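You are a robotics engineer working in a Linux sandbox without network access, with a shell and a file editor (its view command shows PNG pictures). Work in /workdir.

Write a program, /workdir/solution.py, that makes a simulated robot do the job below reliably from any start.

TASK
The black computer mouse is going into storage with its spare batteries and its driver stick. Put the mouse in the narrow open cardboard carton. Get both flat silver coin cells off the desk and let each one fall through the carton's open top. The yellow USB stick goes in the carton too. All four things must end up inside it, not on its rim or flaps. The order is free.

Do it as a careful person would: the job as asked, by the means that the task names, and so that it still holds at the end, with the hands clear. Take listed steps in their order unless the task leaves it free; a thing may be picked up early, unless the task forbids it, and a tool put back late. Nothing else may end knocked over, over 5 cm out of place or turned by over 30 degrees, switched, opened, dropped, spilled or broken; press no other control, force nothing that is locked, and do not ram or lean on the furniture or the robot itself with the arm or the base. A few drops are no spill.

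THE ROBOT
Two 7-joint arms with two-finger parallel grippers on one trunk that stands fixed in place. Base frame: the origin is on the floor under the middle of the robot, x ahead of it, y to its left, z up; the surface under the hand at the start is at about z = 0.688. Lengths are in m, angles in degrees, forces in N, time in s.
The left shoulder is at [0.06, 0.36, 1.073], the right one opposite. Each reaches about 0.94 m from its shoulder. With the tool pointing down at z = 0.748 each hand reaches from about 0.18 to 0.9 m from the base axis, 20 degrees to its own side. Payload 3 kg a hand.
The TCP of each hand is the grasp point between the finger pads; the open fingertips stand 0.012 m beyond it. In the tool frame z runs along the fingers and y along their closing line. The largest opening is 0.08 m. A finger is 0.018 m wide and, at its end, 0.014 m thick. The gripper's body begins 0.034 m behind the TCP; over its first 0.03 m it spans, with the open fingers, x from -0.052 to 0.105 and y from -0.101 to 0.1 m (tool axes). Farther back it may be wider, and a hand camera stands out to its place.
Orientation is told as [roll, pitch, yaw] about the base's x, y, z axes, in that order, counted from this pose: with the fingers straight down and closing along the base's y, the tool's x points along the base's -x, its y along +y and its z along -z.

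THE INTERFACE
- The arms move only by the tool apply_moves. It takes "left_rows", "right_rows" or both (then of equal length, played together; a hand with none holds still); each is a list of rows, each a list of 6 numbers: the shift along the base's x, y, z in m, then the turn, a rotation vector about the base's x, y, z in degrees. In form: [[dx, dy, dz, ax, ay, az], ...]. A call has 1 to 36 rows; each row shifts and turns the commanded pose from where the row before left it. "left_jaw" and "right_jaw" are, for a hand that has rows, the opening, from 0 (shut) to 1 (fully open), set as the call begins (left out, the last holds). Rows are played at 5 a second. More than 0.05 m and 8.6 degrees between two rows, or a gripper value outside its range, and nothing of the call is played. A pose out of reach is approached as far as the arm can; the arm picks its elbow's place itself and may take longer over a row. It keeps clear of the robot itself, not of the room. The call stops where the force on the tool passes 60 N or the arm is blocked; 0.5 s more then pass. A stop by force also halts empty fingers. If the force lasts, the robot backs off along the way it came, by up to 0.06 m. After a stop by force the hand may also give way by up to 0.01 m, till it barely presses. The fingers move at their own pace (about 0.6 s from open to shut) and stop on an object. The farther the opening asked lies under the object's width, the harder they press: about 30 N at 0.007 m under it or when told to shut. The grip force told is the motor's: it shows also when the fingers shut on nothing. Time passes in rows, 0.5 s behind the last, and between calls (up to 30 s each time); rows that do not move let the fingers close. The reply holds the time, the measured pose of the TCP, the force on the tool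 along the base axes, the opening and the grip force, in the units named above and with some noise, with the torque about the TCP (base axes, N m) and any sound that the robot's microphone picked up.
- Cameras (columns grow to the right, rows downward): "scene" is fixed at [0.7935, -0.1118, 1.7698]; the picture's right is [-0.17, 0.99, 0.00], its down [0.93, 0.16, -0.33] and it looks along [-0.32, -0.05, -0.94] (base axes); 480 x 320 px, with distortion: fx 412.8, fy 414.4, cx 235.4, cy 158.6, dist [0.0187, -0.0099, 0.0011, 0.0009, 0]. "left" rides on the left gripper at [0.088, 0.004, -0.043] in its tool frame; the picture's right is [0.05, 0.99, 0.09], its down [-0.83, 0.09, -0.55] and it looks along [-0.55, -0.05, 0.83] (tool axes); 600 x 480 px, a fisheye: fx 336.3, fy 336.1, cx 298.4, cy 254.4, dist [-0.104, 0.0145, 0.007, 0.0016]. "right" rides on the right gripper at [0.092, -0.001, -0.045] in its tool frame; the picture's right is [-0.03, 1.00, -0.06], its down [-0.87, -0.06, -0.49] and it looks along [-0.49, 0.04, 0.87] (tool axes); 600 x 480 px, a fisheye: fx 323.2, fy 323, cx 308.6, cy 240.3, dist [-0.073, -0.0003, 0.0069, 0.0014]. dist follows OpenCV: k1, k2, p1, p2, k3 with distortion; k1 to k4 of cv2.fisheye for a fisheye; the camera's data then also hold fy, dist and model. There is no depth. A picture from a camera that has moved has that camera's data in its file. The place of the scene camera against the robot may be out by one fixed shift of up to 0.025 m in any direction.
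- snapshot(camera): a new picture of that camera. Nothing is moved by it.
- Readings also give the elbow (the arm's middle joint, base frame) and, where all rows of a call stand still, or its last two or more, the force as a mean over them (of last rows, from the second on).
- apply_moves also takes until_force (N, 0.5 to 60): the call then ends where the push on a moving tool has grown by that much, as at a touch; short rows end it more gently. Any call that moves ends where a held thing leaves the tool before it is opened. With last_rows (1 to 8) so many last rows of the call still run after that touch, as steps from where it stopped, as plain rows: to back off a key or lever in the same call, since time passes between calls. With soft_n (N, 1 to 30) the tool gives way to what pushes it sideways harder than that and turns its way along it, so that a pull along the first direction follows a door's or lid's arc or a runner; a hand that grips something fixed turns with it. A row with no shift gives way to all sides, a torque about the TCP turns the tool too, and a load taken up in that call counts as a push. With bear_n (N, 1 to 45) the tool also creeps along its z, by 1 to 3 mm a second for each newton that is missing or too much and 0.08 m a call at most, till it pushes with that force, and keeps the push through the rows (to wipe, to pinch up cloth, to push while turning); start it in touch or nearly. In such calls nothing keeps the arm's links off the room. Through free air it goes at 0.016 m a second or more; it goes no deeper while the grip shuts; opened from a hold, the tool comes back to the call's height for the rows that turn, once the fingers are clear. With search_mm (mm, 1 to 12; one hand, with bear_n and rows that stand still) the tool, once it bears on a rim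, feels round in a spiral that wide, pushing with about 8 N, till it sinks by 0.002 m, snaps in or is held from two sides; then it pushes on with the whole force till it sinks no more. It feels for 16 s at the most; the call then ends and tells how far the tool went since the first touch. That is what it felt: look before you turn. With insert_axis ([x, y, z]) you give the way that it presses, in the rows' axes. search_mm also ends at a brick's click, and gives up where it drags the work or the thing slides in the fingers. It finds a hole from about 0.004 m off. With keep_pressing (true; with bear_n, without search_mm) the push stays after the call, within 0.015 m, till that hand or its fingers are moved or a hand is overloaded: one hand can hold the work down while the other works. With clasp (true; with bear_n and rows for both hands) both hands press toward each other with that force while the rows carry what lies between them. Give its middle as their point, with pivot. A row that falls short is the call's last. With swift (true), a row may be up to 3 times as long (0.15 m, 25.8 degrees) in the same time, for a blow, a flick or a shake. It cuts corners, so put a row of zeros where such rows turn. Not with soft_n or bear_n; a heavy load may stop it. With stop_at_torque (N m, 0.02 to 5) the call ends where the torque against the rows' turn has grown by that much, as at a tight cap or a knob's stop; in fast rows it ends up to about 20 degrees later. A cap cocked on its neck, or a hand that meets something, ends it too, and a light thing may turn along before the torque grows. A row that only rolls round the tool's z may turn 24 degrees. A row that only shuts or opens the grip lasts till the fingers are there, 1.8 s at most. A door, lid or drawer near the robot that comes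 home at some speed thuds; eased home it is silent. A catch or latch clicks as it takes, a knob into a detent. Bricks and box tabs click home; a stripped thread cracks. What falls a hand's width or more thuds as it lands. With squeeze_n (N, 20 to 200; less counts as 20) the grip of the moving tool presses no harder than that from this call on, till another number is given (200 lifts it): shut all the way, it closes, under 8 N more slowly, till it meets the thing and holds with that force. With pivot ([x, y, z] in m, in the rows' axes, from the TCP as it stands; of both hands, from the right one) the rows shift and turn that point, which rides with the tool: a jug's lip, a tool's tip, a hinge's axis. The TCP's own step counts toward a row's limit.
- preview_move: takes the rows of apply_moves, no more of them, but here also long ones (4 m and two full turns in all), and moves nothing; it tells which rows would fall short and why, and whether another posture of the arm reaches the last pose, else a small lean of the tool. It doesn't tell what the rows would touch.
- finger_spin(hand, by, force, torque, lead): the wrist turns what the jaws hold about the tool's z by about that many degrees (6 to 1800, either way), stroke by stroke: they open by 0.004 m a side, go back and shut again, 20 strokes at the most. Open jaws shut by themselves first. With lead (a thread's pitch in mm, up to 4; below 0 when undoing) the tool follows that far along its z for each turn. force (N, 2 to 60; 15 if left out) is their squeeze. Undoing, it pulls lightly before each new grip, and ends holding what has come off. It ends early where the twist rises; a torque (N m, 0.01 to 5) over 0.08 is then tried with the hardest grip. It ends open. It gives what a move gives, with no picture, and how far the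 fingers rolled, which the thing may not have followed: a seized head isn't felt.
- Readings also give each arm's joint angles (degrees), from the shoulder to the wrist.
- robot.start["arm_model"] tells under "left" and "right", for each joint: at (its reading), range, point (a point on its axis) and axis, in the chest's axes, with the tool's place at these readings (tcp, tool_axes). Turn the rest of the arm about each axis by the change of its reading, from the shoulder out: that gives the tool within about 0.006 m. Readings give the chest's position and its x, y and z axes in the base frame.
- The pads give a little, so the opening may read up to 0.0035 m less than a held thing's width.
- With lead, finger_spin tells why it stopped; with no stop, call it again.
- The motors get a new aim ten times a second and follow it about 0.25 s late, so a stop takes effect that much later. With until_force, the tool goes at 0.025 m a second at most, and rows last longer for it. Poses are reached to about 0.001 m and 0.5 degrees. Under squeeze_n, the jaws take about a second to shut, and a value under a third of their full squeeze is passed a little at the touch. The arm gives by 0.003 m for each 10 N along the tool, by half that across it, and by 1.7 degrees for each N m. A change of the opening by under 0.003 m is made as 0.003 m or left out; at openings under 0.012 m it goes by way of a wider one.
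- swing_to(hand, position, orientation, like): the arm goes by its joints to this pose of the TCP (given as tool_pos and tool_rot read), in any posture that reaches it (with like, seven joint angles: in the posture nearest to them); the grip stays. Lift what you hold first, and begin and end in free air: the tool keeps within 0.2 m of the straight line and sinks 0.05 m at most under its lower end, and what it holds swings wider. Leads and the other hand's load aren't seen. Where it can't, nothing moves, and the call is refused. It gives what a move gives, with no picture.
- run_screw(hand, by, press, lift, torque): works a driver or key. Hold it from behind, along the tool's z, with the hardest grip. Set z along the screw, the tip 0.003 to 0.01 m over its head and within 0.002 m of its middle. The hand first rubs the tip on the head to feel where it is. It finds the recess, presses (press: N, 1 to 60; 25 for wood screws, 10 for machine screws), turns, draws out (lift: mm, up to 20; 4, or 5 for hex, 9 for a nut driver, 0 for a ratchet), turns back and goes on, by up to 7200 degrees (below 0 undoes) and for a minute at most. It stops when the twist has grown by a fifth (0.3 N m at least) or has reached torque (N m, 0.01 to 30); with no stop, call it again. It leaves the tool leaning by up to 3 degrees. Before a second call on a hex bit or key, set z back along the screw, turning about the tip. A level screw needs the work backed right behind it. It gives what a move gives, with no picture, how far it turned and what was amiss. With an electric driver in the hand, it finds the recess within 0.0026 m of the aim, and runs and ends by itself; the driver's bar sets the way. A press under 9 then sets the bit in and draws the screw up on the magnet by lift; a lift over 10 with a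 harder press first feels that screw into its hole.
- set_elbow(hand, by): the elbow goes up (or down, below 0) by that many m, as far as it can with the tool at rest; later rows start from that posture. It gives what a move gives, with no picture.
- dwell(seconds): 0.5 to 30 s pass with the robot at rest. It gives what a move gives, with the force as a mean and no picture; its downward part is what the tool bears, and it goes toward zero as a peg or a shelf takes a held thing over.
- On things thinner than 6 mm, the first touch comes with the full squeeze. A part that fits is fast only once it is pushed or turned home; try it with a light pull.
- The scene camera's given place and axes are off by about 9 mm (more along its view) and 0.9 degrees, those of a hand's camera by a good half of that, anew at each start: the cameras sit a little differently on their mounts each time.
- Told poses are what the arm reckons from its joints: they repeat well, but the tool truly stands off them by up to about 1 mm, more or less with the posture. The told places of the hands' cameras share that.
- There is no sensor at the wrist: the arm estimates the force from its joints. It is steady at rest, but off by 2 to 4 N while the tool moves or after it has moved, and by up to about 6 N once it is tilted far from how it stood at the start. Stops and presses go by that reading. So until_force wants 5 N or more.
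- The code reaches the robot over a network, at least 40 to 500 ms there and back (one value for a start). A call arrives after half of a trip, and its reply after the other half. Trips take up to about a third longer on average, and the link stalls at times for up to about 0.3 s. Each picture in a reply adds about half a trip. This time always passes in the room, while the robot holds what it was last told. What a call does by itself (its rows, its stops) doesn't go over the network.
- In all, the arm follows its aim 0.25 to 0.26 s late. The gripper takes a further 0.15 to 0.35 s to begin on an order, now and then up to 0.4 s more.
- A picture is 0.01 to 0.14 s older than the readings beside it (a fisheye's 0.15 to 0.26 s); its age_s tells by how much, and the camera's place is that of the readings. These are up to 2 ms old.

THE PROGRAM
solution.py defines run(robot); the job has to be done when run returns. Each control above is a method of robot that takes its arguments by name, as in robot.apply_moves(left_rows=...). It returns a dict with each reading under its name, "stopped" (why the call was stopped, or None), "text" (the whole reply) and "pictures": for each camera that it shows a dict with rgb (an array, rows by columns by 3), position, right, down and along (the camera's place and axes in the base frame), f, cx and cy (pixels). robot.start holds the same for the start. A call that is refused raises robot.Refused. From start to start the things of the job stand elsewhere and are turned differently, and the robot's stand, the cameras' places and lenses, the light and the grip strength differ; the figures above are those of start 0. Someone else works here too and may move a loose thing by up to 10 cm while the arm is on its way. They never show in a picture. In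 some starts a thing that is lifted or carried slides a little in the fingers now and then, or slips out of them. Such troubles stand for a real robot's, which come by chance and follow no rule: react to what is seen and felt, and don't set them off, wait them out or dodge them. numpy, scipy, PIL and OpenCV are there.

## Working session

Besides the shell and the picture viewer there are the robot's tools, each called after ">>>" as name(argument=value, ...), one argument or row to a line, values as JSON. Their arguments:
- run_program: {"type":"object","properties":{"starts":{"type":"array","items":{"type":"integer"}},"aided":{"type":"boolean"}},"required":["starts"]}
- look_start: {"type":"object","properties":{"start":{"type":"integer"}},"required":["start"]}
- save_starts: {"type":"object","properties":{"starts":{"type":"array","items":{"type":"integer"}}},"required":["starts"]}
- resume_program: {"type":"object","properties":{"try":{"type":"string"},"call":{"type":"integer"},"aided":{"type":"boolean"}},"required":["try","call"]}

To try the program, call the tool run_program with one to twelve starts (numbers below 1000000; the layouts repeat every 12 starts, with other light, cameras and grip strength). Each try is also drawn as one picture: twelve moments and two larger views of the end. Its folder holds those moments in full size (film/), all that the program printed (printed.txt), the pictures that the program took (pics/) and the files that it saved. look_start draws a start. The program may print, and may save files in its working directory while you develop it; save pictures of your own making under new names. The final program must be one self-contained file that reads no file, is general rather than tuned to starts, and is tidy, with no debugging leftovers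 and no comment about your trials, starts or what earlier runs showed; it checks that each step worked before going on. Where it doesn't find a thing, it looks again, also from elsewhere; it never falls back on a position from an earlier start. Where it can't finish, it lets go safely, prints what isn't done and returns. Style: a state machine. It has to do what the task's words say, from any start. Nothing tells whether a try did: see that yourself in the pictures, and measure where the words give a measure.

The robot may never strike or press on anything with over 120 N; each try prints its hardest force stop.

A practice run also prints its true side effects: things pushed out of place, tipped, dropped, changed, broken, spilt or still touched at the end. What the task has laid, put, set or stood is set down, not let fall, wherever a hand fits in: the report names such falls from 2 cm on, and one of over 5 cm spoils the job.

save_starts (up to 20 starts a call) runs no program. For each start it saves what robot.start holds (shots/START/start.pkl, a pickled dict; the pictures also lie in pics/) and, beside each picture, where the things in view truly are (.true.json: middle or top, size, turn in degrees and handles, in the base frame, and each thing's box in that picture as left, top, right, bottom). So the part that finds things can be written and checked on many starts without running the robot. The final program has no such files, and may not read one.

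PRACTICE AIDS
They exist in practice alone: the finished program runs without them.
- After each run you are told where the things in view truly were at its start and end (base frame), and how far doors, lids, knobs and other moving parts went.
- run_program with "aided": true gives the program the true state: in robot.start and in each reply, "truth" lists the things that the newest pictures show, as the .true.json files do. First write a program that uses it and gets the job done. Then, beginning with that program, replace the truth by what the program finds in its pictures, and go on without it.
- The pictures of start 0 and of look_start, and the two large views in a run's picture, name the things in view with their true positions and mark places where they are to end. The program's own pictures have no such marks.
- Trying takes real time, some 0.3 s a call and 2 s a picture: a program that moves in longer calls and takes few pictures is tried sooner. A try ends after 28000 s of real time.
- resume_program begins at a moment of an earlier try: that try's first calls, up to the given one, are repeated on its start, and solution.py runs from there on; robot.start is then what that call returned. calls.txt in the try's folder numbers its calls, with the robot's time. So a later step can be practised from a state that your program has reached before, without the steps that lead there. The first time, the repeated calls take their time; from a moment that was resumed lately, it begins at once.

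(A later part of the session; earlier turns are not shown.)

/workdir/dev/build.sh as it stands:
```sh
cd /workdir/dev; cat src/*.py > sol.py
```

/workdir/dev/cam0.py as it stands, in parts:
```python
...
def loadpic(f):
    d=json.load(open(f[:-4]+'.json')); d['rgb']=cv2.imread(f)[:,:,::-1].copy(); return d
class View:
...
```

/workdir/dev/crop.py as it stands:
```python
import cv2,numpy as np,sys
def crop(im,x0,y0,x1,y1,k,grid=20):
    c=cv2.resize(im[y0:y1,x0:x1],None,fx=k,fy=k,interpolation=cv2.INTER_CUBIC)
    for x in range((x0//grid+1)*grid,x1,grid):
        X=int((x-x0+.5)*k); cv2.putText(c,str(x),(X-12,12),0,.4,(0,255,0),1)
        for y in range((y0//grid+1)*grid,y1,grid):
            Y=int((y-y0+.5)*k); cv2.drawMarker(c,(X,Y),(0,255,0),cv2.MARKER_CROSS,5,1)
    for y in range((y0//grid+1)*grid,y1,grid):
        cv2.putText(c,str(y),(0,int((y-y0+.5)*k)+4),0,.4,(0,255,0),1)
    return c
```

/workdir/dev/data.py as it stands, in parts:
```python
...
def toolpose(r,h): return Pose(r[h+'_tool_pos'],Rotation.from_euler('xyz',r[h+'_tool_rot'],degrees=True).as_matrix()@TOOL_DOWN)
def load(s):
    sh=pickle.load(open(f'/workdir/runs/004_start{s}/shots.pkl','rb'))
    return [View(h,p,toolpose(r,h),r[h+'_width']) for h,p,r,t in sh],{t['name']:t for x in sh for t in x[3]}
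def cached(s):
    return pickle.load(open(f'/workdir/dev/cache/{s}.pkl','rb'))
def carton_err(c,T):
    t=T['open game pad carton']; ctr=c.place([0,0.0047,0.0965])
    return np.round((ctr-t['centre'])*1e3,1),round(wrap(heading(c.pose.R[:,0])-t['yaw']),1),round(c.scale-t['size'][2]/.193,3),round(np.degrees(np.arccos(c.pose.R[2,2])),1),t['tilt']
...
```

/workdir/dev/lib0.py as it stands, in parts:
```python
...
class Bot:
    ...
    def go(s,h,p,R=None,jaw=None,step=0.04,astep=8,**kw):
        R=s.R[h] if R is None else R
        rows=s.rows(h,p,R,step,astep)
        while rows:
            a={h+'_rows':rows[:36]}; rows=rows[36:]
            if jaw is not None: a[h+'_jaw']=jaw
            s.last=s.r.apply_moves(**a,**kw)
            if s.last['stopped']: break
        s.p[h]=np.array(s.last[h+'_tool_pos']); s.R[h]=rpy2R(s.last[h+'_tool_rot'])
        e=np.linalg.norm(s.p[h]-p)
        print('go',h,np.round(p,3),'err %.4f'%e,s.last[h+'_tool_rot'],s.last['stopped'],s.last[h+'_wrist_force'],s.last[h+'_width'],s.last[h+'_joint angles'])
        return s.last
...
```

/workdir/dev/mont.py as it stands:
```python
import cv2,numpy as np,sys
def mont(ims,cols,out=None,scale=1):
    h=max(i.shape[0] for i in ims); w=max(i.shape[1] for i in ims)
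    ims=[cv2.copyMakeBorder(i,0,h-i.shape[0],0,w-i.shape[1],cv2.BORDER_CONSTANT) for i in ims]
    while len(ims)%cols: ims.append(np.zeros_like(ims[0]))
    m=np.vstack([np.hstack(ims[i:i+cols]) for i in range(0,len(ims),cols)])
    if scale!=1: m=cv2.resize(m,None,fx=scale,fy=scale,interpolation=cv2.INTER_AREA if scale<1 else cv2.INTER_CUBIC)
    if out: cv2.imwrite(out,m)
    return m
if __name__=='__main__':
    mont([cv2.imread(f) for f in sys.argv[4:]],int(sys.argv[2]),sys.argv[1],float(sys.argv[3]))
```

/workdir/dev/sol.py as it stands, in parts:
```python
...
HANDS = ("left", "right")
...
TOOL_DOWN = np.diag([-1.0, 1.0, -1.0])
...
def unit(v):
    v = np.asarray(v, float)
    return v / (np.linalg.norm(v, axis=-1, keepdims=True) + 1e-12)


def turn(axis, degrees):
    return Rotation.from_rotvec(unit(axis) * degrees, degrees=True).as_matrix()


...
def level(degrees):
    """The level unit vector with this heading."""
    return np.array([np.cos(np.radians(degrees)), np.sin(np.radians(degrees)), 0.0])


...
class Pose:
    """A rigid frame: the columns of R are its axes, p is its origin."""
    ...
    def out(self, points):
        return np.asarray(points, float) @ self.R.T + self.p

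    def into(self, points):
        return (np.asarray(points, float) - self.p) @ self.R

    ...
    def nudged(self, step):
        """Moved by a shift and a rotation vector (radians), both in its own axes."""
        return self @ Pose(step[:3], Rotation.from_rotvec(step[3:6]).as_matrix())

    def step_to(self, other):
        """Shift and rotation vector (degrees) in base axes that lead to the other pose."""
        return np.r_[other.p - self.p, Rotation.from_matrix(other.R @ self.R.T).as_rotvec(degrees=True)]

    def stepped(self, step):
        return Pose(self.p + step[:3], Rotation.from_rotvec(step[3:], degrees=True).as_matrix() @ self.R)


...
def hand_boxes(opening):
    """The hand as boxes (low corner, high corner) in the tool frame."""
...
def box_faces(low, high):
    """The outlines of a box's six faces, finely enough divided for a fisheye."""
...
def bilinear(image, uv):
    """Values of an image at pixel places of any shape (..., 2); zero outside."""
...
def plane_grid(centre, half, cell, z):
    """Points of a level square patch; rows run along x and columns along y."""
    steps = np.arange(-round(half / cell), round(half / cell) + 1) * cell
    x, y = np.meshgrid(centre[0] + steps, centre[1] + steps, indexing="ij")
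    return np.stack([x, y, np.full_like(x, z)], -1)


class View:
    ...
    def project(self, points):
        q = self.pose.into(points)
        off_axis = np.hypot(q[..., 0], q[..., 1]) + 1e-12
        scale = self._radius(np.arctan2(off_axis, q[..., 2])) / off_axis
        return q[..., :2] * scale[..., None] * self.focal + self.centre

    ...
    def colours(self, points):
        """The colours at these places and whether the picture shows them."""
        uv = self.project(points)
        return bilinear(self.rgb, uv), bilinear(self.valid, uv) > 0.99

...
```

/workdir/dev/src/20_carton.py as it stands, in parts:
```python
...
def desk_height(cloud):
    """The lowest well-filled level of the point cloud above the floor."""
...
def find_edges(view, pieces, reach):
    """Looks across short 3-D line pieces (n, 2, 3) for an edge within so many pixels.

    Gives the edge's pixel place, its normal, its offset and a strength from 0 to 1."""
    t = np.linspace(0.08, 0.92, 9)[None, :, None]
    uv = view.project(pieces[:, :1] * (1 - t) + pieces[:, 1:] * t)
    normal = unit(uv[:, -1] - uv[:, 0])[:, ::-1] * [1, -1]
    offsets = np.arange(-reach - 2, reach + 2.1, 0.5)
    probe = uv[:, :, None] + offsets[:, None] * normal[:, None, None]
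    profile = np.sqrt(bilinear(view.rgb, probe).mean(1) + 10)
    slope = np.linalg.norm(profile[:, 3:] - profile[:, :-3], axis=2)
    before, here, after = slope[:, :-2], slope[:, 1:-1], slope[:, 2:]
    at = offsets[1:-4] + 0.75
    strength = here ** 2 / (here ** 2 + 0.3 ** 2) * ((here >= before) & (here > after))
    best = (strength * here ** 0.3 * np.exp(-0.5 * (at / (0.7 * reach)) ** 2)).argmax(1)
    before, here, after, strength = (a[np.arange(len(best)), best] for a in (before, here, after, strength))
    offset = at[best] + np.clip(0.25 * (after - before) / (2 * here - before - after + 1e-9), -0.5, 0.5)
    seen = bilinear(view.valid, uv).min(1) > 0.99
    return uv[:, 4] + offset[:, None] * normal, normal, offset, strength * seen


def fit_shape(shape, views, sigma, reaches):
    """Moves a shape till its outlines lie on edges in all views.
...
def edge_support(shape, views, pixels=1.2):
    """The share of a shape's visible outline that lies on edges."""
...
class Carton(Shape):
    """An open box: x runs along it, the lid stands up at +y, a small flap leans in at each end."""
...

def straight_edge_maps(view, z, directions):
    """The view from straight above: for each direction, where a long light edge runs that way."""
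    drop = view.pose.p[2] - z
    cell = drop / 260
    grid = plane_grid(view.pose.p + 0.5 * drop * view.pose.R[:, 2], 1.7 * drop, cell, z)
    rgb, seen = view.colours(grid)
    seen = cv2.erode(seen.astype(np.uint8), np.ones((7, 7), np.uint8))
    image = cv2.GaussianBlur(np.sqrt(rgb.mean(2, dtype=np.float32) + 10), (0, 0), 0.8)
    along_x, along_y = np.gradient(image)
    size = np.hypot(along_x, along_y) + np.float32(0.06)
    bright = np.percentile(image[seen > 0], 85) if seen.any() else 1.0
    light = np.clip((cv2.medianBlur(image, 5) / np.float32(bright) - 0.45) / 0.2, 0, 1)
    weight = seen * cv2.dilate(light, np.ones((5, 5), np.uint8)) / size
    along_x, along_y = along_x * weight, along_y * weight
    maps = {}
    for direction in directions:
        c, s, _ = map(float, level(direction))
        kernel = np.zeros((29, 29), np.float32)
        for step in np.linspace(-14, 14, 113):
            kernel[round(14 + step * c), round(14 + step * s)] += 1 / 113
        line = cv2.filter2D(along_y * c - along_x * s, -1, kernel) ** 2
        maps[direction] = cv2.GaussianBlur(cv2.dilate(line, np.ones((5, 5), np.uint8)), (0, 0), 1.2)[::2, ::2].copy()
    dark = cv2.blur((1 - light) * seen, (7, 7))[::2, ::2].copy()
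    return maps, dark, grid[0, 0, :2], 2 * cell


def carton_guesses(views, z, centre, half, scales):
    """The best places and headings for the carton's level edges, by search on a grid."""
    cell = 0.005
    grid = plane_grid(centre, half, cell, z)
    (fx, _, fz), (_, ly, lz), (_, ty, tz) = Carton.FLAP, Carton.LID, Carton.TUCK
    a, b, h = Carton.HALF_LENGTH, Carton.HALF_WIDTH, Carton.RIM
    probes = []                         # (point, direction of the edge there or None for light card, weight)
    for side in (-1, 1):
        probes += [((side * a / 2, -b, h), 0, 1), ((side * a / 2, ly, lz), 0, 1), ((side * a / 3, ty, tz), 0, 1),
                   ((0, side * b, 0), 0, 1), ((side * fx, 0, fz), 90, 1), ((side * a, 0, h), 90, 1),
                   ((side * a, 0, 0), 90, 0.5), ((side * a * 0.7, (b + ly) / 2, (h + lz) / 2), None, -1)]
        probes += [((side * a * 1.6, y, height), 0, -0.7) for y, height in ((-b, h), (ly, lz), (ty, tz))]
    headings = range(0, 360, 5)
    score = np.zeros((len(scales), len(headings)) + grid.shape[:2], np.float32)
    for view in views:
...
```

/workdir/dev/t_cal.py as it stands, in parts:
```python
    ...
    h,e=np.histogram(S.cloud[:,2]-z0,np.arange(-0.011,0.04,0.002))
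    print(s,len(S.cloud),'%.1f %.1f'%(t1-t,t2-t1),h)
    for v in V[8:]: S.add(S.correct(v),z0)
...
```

View /workdir/dev/a.png

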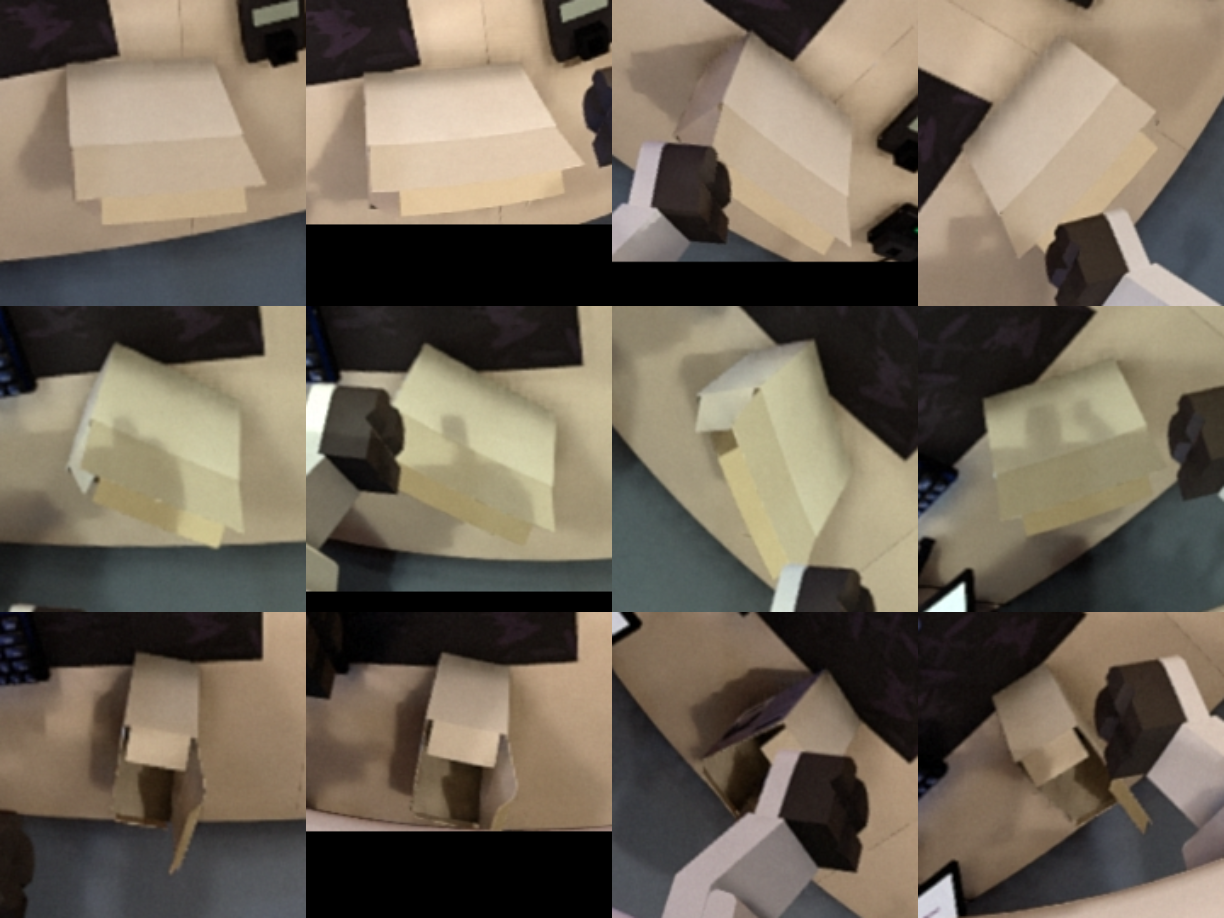

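```bash
cd /workdir; python3 - <<'E'
f='dev/src/20_carton.py'; s=open(f).read()
i=s.index('def straight_edge_maps')
s=s[:i]+'''def straight_edge_maps(view, z, directions):
    """The view from straight above: for each direction, where a long light edge runs that way."""
    drop = view.pose.p[2] - z
    cell = drop / 260
    grid = plane_grid(view.pose.p + 0.5 * drop * view.pose.R[:, 2], 1.6 * drop, cell, z)
    rgb, seen = view.colours(grid)
    seen = cv2.erode(seen.astype(np.uint8), np.ones((7, 7), np.uint8))
    image = cv2.GaussianBlur(np.sqrt(rgb + np.float32(10)), (0, 0), 0.9)
    grey, tint = image.mean(2), image[..., 0] - image[..., 2]
    along_x, along_y = np.gradient(np.dstack([grey, 0.6 * tint]), axis=(0, 1))
    size = np.sqrt((along_x ** 2 + along_y ** 2).sum(2) + np.float32(0.04 ** 2))
    bright = float(np.percentile(grey[seen > 0], 85)) if seen.any() else 1.0
    light = np.clip((cv2.medianBlur(grey, 5) / bright - 0.45) / 0.2, 0, 1)
    weight = (seen * cv2.dilate(light, np.ones((5, 5), np.uint8)) / size)[..., None]
    along_x, along_y = along_x * weight, along_y * weight
    maps = {}
    for direction in directions:
        c, s, _ = map(float, level(direction))
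        kernel = np.zeros((29, 29), np.float32)
        for step in np.linspace(-14, 14, 113):
            kernel[round(14 + step * c), round(14 + step * s)] += 1 / 113
        line = cv2.filter2D(cv2.addWeighted(along_y, c, along_x, -s, 0), -1, kernel) ** 2
        line = cv2.dilate(line[..., 0] + line[..., 1], np.ones((5, 5), np.uint8))
        maps[direction] = cv2.GaussianBlur(line, (0, 0), 1.2)[::2, ::2].copy()
    dark = cv2.blur((1 - light) * seen, (7, 7))[::2, ::2].copy()
    return maps, dark, grid[0, 0, :2], 2 * cell


def carton_probes():
    """Points on the carton's level edges: (side that shows it, point, direction or None for dark, weight)."""
    (fx, _, fz), (_, ly, lz), (_, ty, tz) = Carton.FLAP, Carton.LID, Carton.TUCK
    a, b, h = Carton.HALF_LENGTH, Carton.HALF_WIDTH, Carton.RIM
    probes = []
    for end in (-a, a):
        for side, y, z, weight in (("any", ly, lz, 1), ("any", ty, tz, 1), ("front", -b, h, 1), ("front", -b, 0, 0.5),
                                   ("back", b, h, 1.5), ("back", b, 0, 1)):
            probes += [(side, (0.42 * end, y, z), 0, weight), (side, (1.6 * end, y, z), 0, -0.6 * weight)]
        probes += [("any", (np.sign(end) * fx, 0, fz), 90, 0.7), ("any", (end, 0, h), 90, 0.7),
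                   ("any", (end, 0, 0), 90, 0.4), ("any", (0.7 * end, (b + ly) / 2, (h + lz) / 2), None, -1)]
    return probes


def carton_guesses(views, z, centre, half, scales, count):
    """The best places and headings for the carton's level edges, by search on a grid."""
    cell, headings, probes = 0.005, range(0, 360, 5), carton_probes()
    grid = plane_grid(centre, half, cell, z)
    score = np.zeros((len(scales), len(headings)) + grid.shape[:2], np.float32)
    for view in views:
        eye = view.pose.p
        if eye[2] < z + Carton.TUCK[2] * max(scales) + 0.02:
            continue
        maps, dark, origin, map_cell = straight_edge_maps(view, z + Carton.RIM, range(0, 180, 5))
        for j, yaw in enumerate(headings):
            R = turn(Z, yaw)
            behind = (eye - grid) @ R[:, 1] > 0.08
            for i, scale in enumerate(scales):
                sums = {"any": 0, "front": 0, "back": 0}
                for side, point, direction, weight in probes:
                    first = grid[0, 0] + scale * R @ point
                    zoom = (eye[2] - z - Carton.RIM) / (eye[2] - first[2])
                    row, col = (eye[:2] + zoom * (first - eye)[:2] - origin) / map_cell
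                    k = zoom * cell / map_cell
                    source = dark if direction is None else maps[(yaw + direction) % 180]
                    sums[side] += weight * cv2.warpAffine(source, np.array([[k, 0, col], [0, k, row]]), behind.shape,
                                                          flags=cv2.INTER_LINEAR | cv2.WARP_INVERSE_MAP)
                score[i, j] += sums["any"] + np.where(behind, sums["back"], sums["front"])
    best_scale, score = score.argmax(0), score.max(0)
    peaks = np.argwhere(score == ndimage.maximum_filter(score, 3, mode="wrap"))
    peaks = peaks[np.argsort(-score[tuple(peaks.T)])[:count]]
    return [Carton(Pose(grid[row, col], turn(Z, headings[j])), scales[best_scale[j, row, col]]) for j, row, col in peaks]


def refine_carton(carton, views, reaches=(6, 4, 3, 2), scale_sigma=0.02):
    return fit_shape(carton, views, [0.01, 0.01, 0.0006, 0.006, 0.006, 0.1, scale_sigma], reaches)


def find_carton(views, z, centre, half, scales=(0.94, 1.0, 1.06, 1.12, 1.18, 1.24)):
    """The carton that fits the views best within a square, and how well it fits."""
    guesses = carton_guesses(views, z, centre, half, scales, 200)
    guesses.sort(key=lambda guess: -edge_support(guess, views, 2.5))
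    fits = [refine_carton(guess, views, scale_sigma=0.02 if len(scales) > 1 else 0.0003) for guess in guesses[:12]]
    supports = [edge_support(fit, views) for fit in fits]
    return fits[int(np.argmax(supports))], max(supports)


'''
s=s.replace("""    profile = np.sqrt(bilinear(view.rgb, probe).mean(1) + 10)
    slope = np.linalg.norm(profile[:, 3:] - profile[:, :-3], axis=2)
""","""    profile = np.sqrt(bilinear(view.rgb, probe) + np.float32(10))
    steps = profile[:, :, 3:] - profile[:, :, :-3]
    slope = np.linalg.norm(steps.mean(1), axis=2)
    clutter = steps.var(1).sum(2)[:, 1:-1]
""").replace("here ** 2 / (here ** 2 + 0.3 ** 2) *","here ** 2 / (here ** 2 + 0.2 ** 2 + 0.6 * clutter) *")
open(f,'w').write(s)
E
sh dev/build.sh; cat > dev/t_car.py <<'E'
from data import *
ims=[]; out={}
for s in range(12):
    S,V,T=cached(s); z=desk_height(S.cloud); t=time.time()
    W=V[:8:2]
    G=carton_guesses(W,z,V[0].tool.p+[0.15,-0.05,0],0.45,(0.94, 1.0, 1.06, 1.12, 1.18, 1.24),200); t1=time.time()
    ok=lambda f,d=4,a=3: np.abs(carton_err(f,T)[0]).max()<d and abs(carton_err(f,T)[1])<a
    r0=[i for i,g in enumerate(G) if ok(g,12,8)]
    W=V[:8]; G.sort(key=lambda g:-edge_support(g,W,2.5)); r1=[i for i,g in enumerate(G) if ok(g,12,8)]
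    F=[refine_carton(g,W) for g in G[:6]]; sup=[edge_support(f,W) for f in F]; c=F[np.argmax(sup)]
    print(s,'%.1f %.1f'%(t1-t,time.time()-t1),r0,r1,' '.join('%.2f%s'%(u,'*' if ok(f) else ' ') for u,f in zip(sup,F)),*carton_err(c,T))
    out[s]=refine_carton(c,V,(4,3,2))
pickle.dump(out,open('cache/cartons.pkl','wb'))
E
cd dev; python3 t_car.py
```

```text
0 13.6 2.5 [0] [0] 0.80* 0.53  0.61  0.54  0.55  0.49  [0.2 0.1 1.8] 0.1 0.012 0.4 0
1 13.5 2.6 [0] [0] 0.83* 0.63  0.47  0.43  0.42  0.47  [-0.2  0.5  0.2] -0.2 0.012 0.4 0
2 14.0 2.4 [0] [0] 0.85* 0.66  0.50  0.49  0.50  0.51  [-0.1  0.1  0.6] -0.2 0.014 0.4 0
3 13.6 2.6 [0] [0] 0.80* 0.48  0.49  0.49  0.47  0.48  [-1.1 -1.1  3.1] -0.3 0.01 1.2 2
4 14.0 2.5 [0] [0] 0.78* 0.61  0.56  0.46  0.48  0.41  [-1.3 -0.3  2.3] 0.2 0.015 1.4 2
5 13.4 2.3 [0] [0] 0.79* 0.57  0.57  0.57  0.55  0.55  [-0.5 -0.2  1.4] 0.5 0.01 0.4 0
6 13.6 2.5 [0] [0] 0.83* 0.55  0.51  0.51  0.50  0.46  [ 0.  -0.3  0.6] 0.2 0.008 1.1 1
7 14.7 2.7 [66] [0] 0.85* 0.46  0.42  0.44  0.48  0.49  [-1.6  0.1  1.6] -0.0 0.005 0.5 1
8 14.1 2.6 [0] [0] 0.81* 0.56  0.53  0.58  0.46  0.47  [0.9 0.  0.6] 0.5 0.016 0.2 0
9 14.0 3.0 [1] [0] 0.79* 0.62  0.49  0.48  0.45  0.45  [-0.6 -1.4  1.4] 0.3 -0.002 0.8 1
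10 14.7 3.1 [0] [0] 0.81* 0.56  0.49  0.51  0.51  0.51  [-0.3  0.5  1.4] -0.4 0.005 0.7 0
11 15.5 2.8 [0] [0] 0.82* 0.57  0.49  0.54  0.51  0.53  [-1.2  1.2  1.2] 0.0 0.005 0.6 1/workdir/dev/data.py:14: RuntimeWarning: invalid value encountered in arccos
  return np.round((ctr-t['centre'])*1e3,1),round(wrap(heading(c.pose.R[:,0])-t['yaw']),1),round(c.scale-t['size'][2]/.193,3),round(np.degrees(np.arccos(c.pose.R[2,2])),1),t['tilt']
```

```bash
cd /workdir; cat > dev/t.py <<'E'
from data import *
import re
st=pickle.load(open('/workdir/shots/0/start.pkl','rb'))
def fk(m,q):
    R=np.eye(3); p=np.array(st['chest position']); A=[];P=[]
    for i in range(7):
        a=unit(m['axis'][i]); pt=np.array(m['point'][i]); A.append(R@a); P.append(R@pt+p)
        Q=turn(a,q[i]-m['at'][i]); p=p+R@(pt-Q@pt); R=R@Q
    t=Pose(R@m['tcp']+p,R@np.array(m['tool_axes']).T); A=np.array(A);P=np.array(P)
    return t,np.vstack([np.cross(A,t.p-P).T,A.T]),P
for run in('002','003'):
  q={h:np.array(st[h+'_joint angles']) for h in HANDS}
  for l in open(f'/workdir/runs/{run}_start0/printed.txt'):
    if not l.startswith('go '): continue
    h=l.split()[1]; m=st['arm_model'][h]; qt=np.array(eval(l[l.rindex('['):]))
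    a=fk(m,q[h])[0]; b=fk(m,qt)[0]; d=a.step_to(b); qq=q[h].copy()
    if np.linalg.norm(d[:3])<0.07: q[h]=qt; continue
    for k in list(np.linspace(0,1,40))+[1,1]:
        t,J,P=fk(m,qq); e=t.step_to(a.stepped(d*k)); e[3:]=np.radians(e[3:])
        qq+=np.degrees(J.T@np.linalg.solve(J@J.T+1e-5*np.eye(6),e))
    print(h,np.round(qt),np.round(qt-qq),np.round(np.linalg.norm(P-fk(m,qt)[2],axis=1)[[3,5]],3)); q[h]=qt
E
cd dev; python3 t.py
```

```text
left [ 16.  63.   6.  30.   1. 104.  19.] [-0.  0.  0. -0. -0.  0.  0.] [0.004 0.   ]
left [ 18.  28.   4. 100.  -3.  52.  24.] [ 0. -0. -0.  0.  0. -0. -0.] [0. 0.]
left [ 20.  14.   6. 126.  -2.  40.  28.] [-0.  0.  0. -0. -0.  0.  0.] [0. 0.]
left [ -1.  24.  12. 110.  -7.  46. -66.] [-0.  0.  0. -0. -0.  0.  0.] [0. 0.]
left [ 40.  42. -10.  81.   8.  58. 108.] [-0. -0.  0.  0. -0. -0.  0.] [0.001 0.   ]
right [ -9.  21.  -9. 113.  -3.  65. -17.] [-0. -0.  0. -0. -0.  0.  0.] [0. 0.]
right [-10.  32.  -8. 114.  -2.  54. -16.] [-0. -0.  0. -0. -0.  0.  0.] [0. 0.]
right [-21.  20.  -3. 150.   6.  10. -30.] [-0. -0.  0.  0. -0. -0.  0.] [0. 0.]
right [ 12.  22. -21. 142.  23.  19.  52.] [-0. -0.  0.  0. -0. -0.  0.] [0. 0.]
right [ 18.  -3.   8. 137.   0.  46. -65.] [ 0.  0. -0.  0. -0. -0.  0.] [0. 0.]
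left [  25.    9.    2.  136.   83.   43. -132.] [-1.  0.  1.  0. -0. -0.  0.] [0. 0.]
left [  26.   -4.    3.  134.   69.   46. -112.] [-0. -0.  0. -0.  0.  0. -0.] [0. 0.]
left [  22.   -7.    0.  138.   67.   50. -114.] [-0.  0.  0. -0.  0.  0. -0.] [0. 0.]
left [  13.  -19.   -9.  135.   51.   69. -107.] [ 0. -0. -0.  0. -0. -0.  0.] [0. 0.]
right [  5. -26.  -4. 149.  -2.  58.   3.] [-0.  0.  0.  0.  0. -0. -0.] [0.001 0.   ]
left [  2.   3.  26. 119.  -2.  59.  29.] [ 1. -0. -1.  0.  0. -0. -0.] [0. 0.]
left [ 16.  22.  24. 101. -10.  59.  81.] [ 0. -0. -0.  0.  0. -0. -0.] [0. 0.]
left [ 23.  52.  15.  99. -22.  32.  87.] [ 0. -0. -0.  0.  0. -0. -0.] [0. 0.]
left [ 18.  22.  22. 101.  -9.  59.  80.] [ 2. -0. -2.  0.  1. -0. -1.] [0.004 0.001]
left [-11.  29.  38.  96. -20.  62. -56.] [-2.  1.  3. -0. -2.  0.  1.] [0.006 0.001]
left [ -6.  40.  32. 100. -27.  48. -52.] [ 1. -0. -1.  0.  1. -0. -0.] [0.002 0.001]
left [-10.  28.  37.  97. -19.  62. -57.] [ 0. -0. -1.  0.  0. -0. -0.] [0.001 0.   ]
left [ -4.  -2.  34. 132.   1.  50.  30.] [ 1.  0. -1.  0. -0. -0.  0.] [0. 0.]
left [ 11.  38.  15. 129. -35.  17.  56.] [-1.  0.  1. -0. -2.  0.  1.] [0.004 0.002]
left [ -4.  -2.  35. 132.   1.  50.  30.] [ 2.  0. -2.  0. -0. -0.  0.] [0. 0.]
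left [-10.  28.  38.  97. -20.  61. -56.] [-1.  0.  1. -0. -1.  0.  0.] [0.003 0.001]
left [ -7.  40.  33. 100. -28.  48. -51.] [-1.  0.  1. -0. -1.  0.  0.] [0.003 0.001]
left [-11.  28.  38.  97. -19.  62. -57.] [ 1. -0. -1.  0.  0. -0. -0.] [0.002 0.   ]
left [  6.  38.  18.  83. -13.  61.  27.] [ 1. -0. -1.  0.  1. -0. -0.] [0.003 0.001]
```

```bash
cd /workdir
cat > dev/t.py <<'E'
from data import *
import cam0
from crop import crop
S,V,T=cached(0)
d='/workdir/runs/003_start0/pics/'
ims=[]
for f,yaw,w,box in(('018',0,.08,(150,220,360,480)),('010',90,.08,(100,240,360,480)),('022',0,.08,(110,160,350,420))):
    v=View('left',cam0.loadpic(d+f+'_left.png'),Pose(),0.08); v.pose=v.told.nudged(S.mount['left'])
    tool=Pose([.5,-.15,.98],turn(Z,yaw)@TOOL_DOWN); k=3
    im=cv2.resize(((v.rgb[:,:,::-1]/255.)**.5*255).astype(np.uint8),None,fx=k,fy=k,interpolation=cv2.INTER_CUBIC)
    for lo,hi in hand_boxes(w):
        for fa in box_faces(lo,hi): cv2.polylines(im,[np.round((v.project(tool.out(fa))+.5)*k).astype(np.int32)],True,(0,255,0),1)
    ims.append(im[box[1]*k:box[3]*k,box[0]*k:box[2]*k])
mont(ims,3,'a.png',0.8)
C=[]
for s in range(20):
    st=pickle.load(open(f'/workdir/shots/{s}/start.pkl','rb'))
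    for h in HANDS: t=toolpose(st,h); p=st['pictures'][h]; C.append(np.r_[t.into(p['position']),p['along']@t.R,p['f']])
print(np.min(C,0),np.max(C,0))
E
cd dev; python3 t.py
```

```text
[  0.0832  -0.0066  -0.0484  -0.6302  -0.0636   0.7758 298.1   ] [  0.0951   0.0066  -0.042   -0.491    0.068    0.8701 339.9   ]
```

View /workdir/dev/a.png

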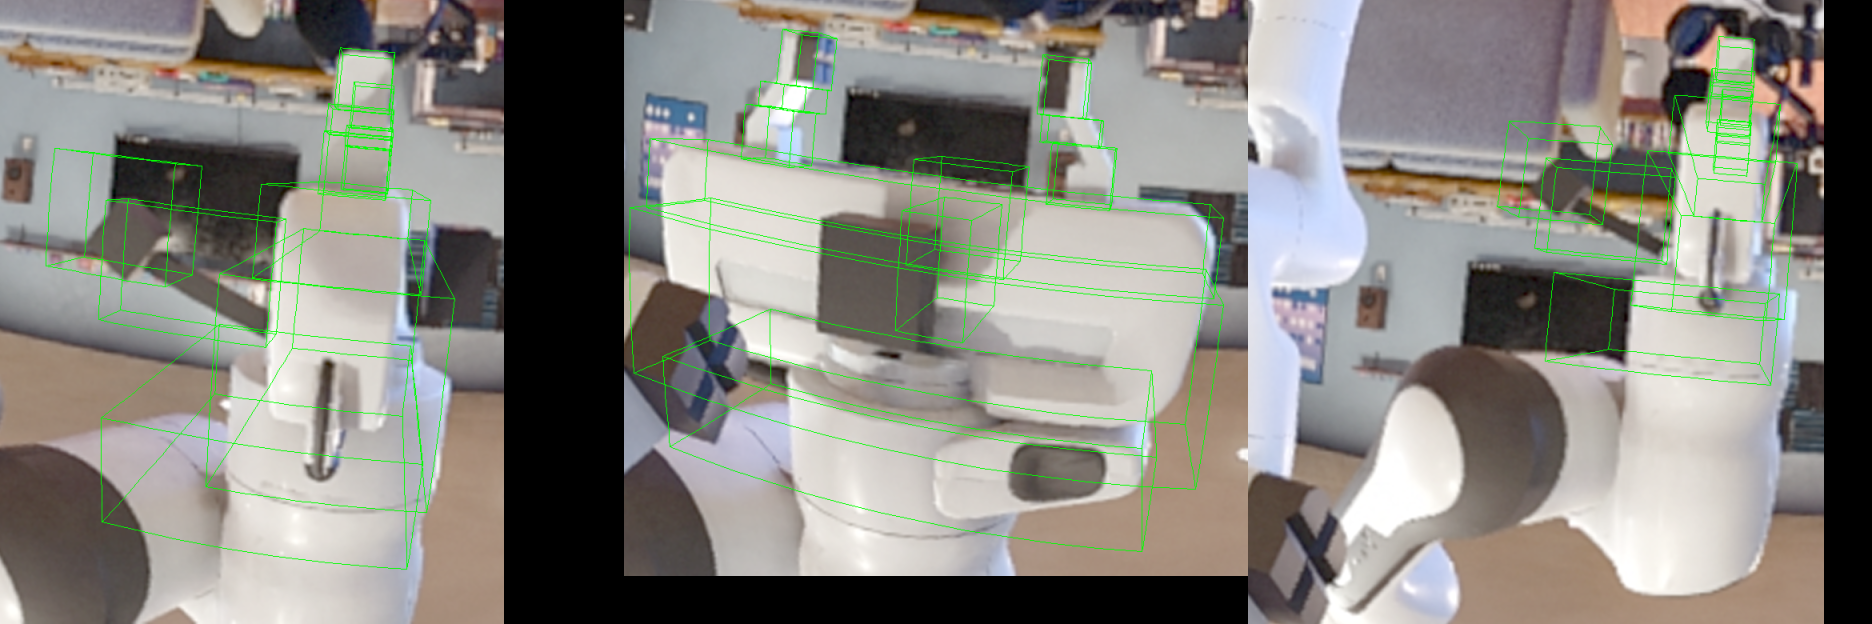

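```bash
cd /workdir && ls . dev dev/src runs && cat dev/src/00_head.py dev/src/05_body.py
```

```text
.:
dev
pics
runs
shots
solution.py
start0

dev:
a.png
b.png
build.sh
cache
cam0.py
crop.py
data.py
lib0.py
m_left.png
m_right.png
m_scene.png
mont.py
sol.py
src
t.py
t_cal.py
t_car.py
tr.py

dev/src:
00_head.py
05_body.py
10_camera.py
20_carton.py

runs:
002_start0
003_start0
004_start0
004_start1
004_start10
004_start11
004_start2
004_start3
004_start4
004_start5
004_start6
004_start7
004_start8
004_start9
"""Packs the mouse, both coin cells and the USB stick into the open carton."""
import itertools

import cv2
import numpy as np
from scipy import ndimage, sparse
from scipy.optimize import least_squares, minimize
from scipy.sparse.csgraph import connected_components
from scipy.spatial import ConvexHull, cKDTree
from scipy.spatial.transform import Rotation

HANDS = ("left", "right")
X, Y, Z = np.eye(3)
TOOL_DOWN = np.diag([-1.0, 1.0, -1.0])


# ---------------------------------------------------------------- geometry

def unit(v):
    v = np.asarray(v, float)
    return v / (np.linalg.norm(v, axis=-1, keepdims=True) + 1e-12)


def turn(axis, degrees):
    return Rotation.from_rotvec(unit(axis) * degrees, degrees=True).as_matrix()


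def heading(v):
    return float(np.degrees(np.arctan2(v[1], v[0])))


def level(degrees):
    """The level unit vector with this heading."""
    return np.array([np.cos(np.radians(degrees)), np.sin(np.radians(degrees)), 0.0])


def wrap(degrees, period=360.0):
    return (degrees + period / 2) % period - period / 2


def gap(a, b):
    """Distance between two places, seen from above."""
    return float(np.hypot(a[0] - b[0], a[1] - b[1]))


class Pose:
    """A rigid frame: the columns of R are its axes, p is its origin."""

    def __init__(self, p=(0, 0, 0), R=None):
        self.p = np.array(p, float)
        self.R = np.eye(3) if R is None else np.array(R, float)

    def __matmul__(self, other):
        return Pose(self.p + self.R @ other.p, self.R @ other.R)

    def inverse(self):
        return Pose(-self.p @ self.R, self.R.T)

    def out(self, points):
        return np.asarray(points, float) @ self.R.T + self.p

    def into(self, points):
        return (np.asarray(points, float) - self.p) @ self.R

    def shifted(self, d):
        return Pose(self.p + d, self.R)

    def at_height(self, z):
        return Pose([self.p[0], self.p[1], z], self.R)

    def nudged(self, step):
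        """Moved by a shift and a rotation vector (radians), both in its own axes."""
        return self @ Pose(step[:3], Rotation.from_rotvec(step[3:6]).as_matrix())

    def step_to(self, other):
        """Shift and rotation vector (degrees) in base axes that lead to the other pose."""
        return np.r_[other.p - self.p, Rotation.from_matrix(other.R @ self.R.T).as_rotvec(degrees=True)]

    def stepped(self, step):
        return Pose(self.p + step[:3], Rotation.from_rotvec(step[3:], degrees=True).as_matrix() @ self.R)


# ---------------------------------------------------------------- the robot's shape

MAX_OPENING = 0.08
TIP = 0.0124            # fingertips beyond the TCP
PAD_HALF = 0.009        # half the width of a finger
VISIBLE_BOXES = 7       # fingers and palm: the boxes that the hand's own camera can see


def hand_boxes(opening):
    """The hand as boxes (low corner, high corner) in the tool frame."""
    inner = opening / 2
    boxes = []
    for half_x, y0, y1, z0, z1 in ((PAD_HALF, 0.0, 0.015, -0.007, TIP), (0.0105, 0.002, 0.021, -0.016, -0.007),
                                   (0.0105, 0.006, 0.0265, -0.036, -0.016)):
        boxes.append(([-half_x, inner + y0, z0], [half_x, inner + y1, z1]))
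        boxes.append(([-half_x, -inner - y1, z0], [half_x, -inner - y0, z1]))
    boxes += [([-0.023, -0.102, -0.06], [0.023, 0.102, -0.034]),       # palm
              ([-0.032, -0.104, -0.126], [0.032, 0.104, -0.06]),       # back of the hand
              ([0.07, -0.022, -0.08], [0.122, 0.022, -0.032]),         # camera
              ([0.03, -0.014, -0.1], [0.1, 0.014, -0.05]),             # its bracket
              ([-0.03, -0.09, -0.155], [0.07, 0.09, -0.115])]          # grip on the flange
    return np.array(boxes)


def box_corners(low, high):
    return np.array(list(itertools.product(*zip(low, high))))


def box_faces(low, high):
    """The outlines of a box's six faces, finely enough divided for a fisheye."""
    corners = box_corners(low, high)
    t = np.linspace(0, 1, 12, endpoint=False)[None, :, None]
    for face in ((0, 1, 3, 2), (4, 5, 7, 6), (0, 1, 5, 4), (2, 3, 7, 6), (0, 2, 6, 4), (1, 3, 7, 5)):
        a = corners[list(face)]
        yield (a[:, None] * (1 - t) + np.roll(a, -1, 0)[:, None] * t).reshape(-1, 3)
```

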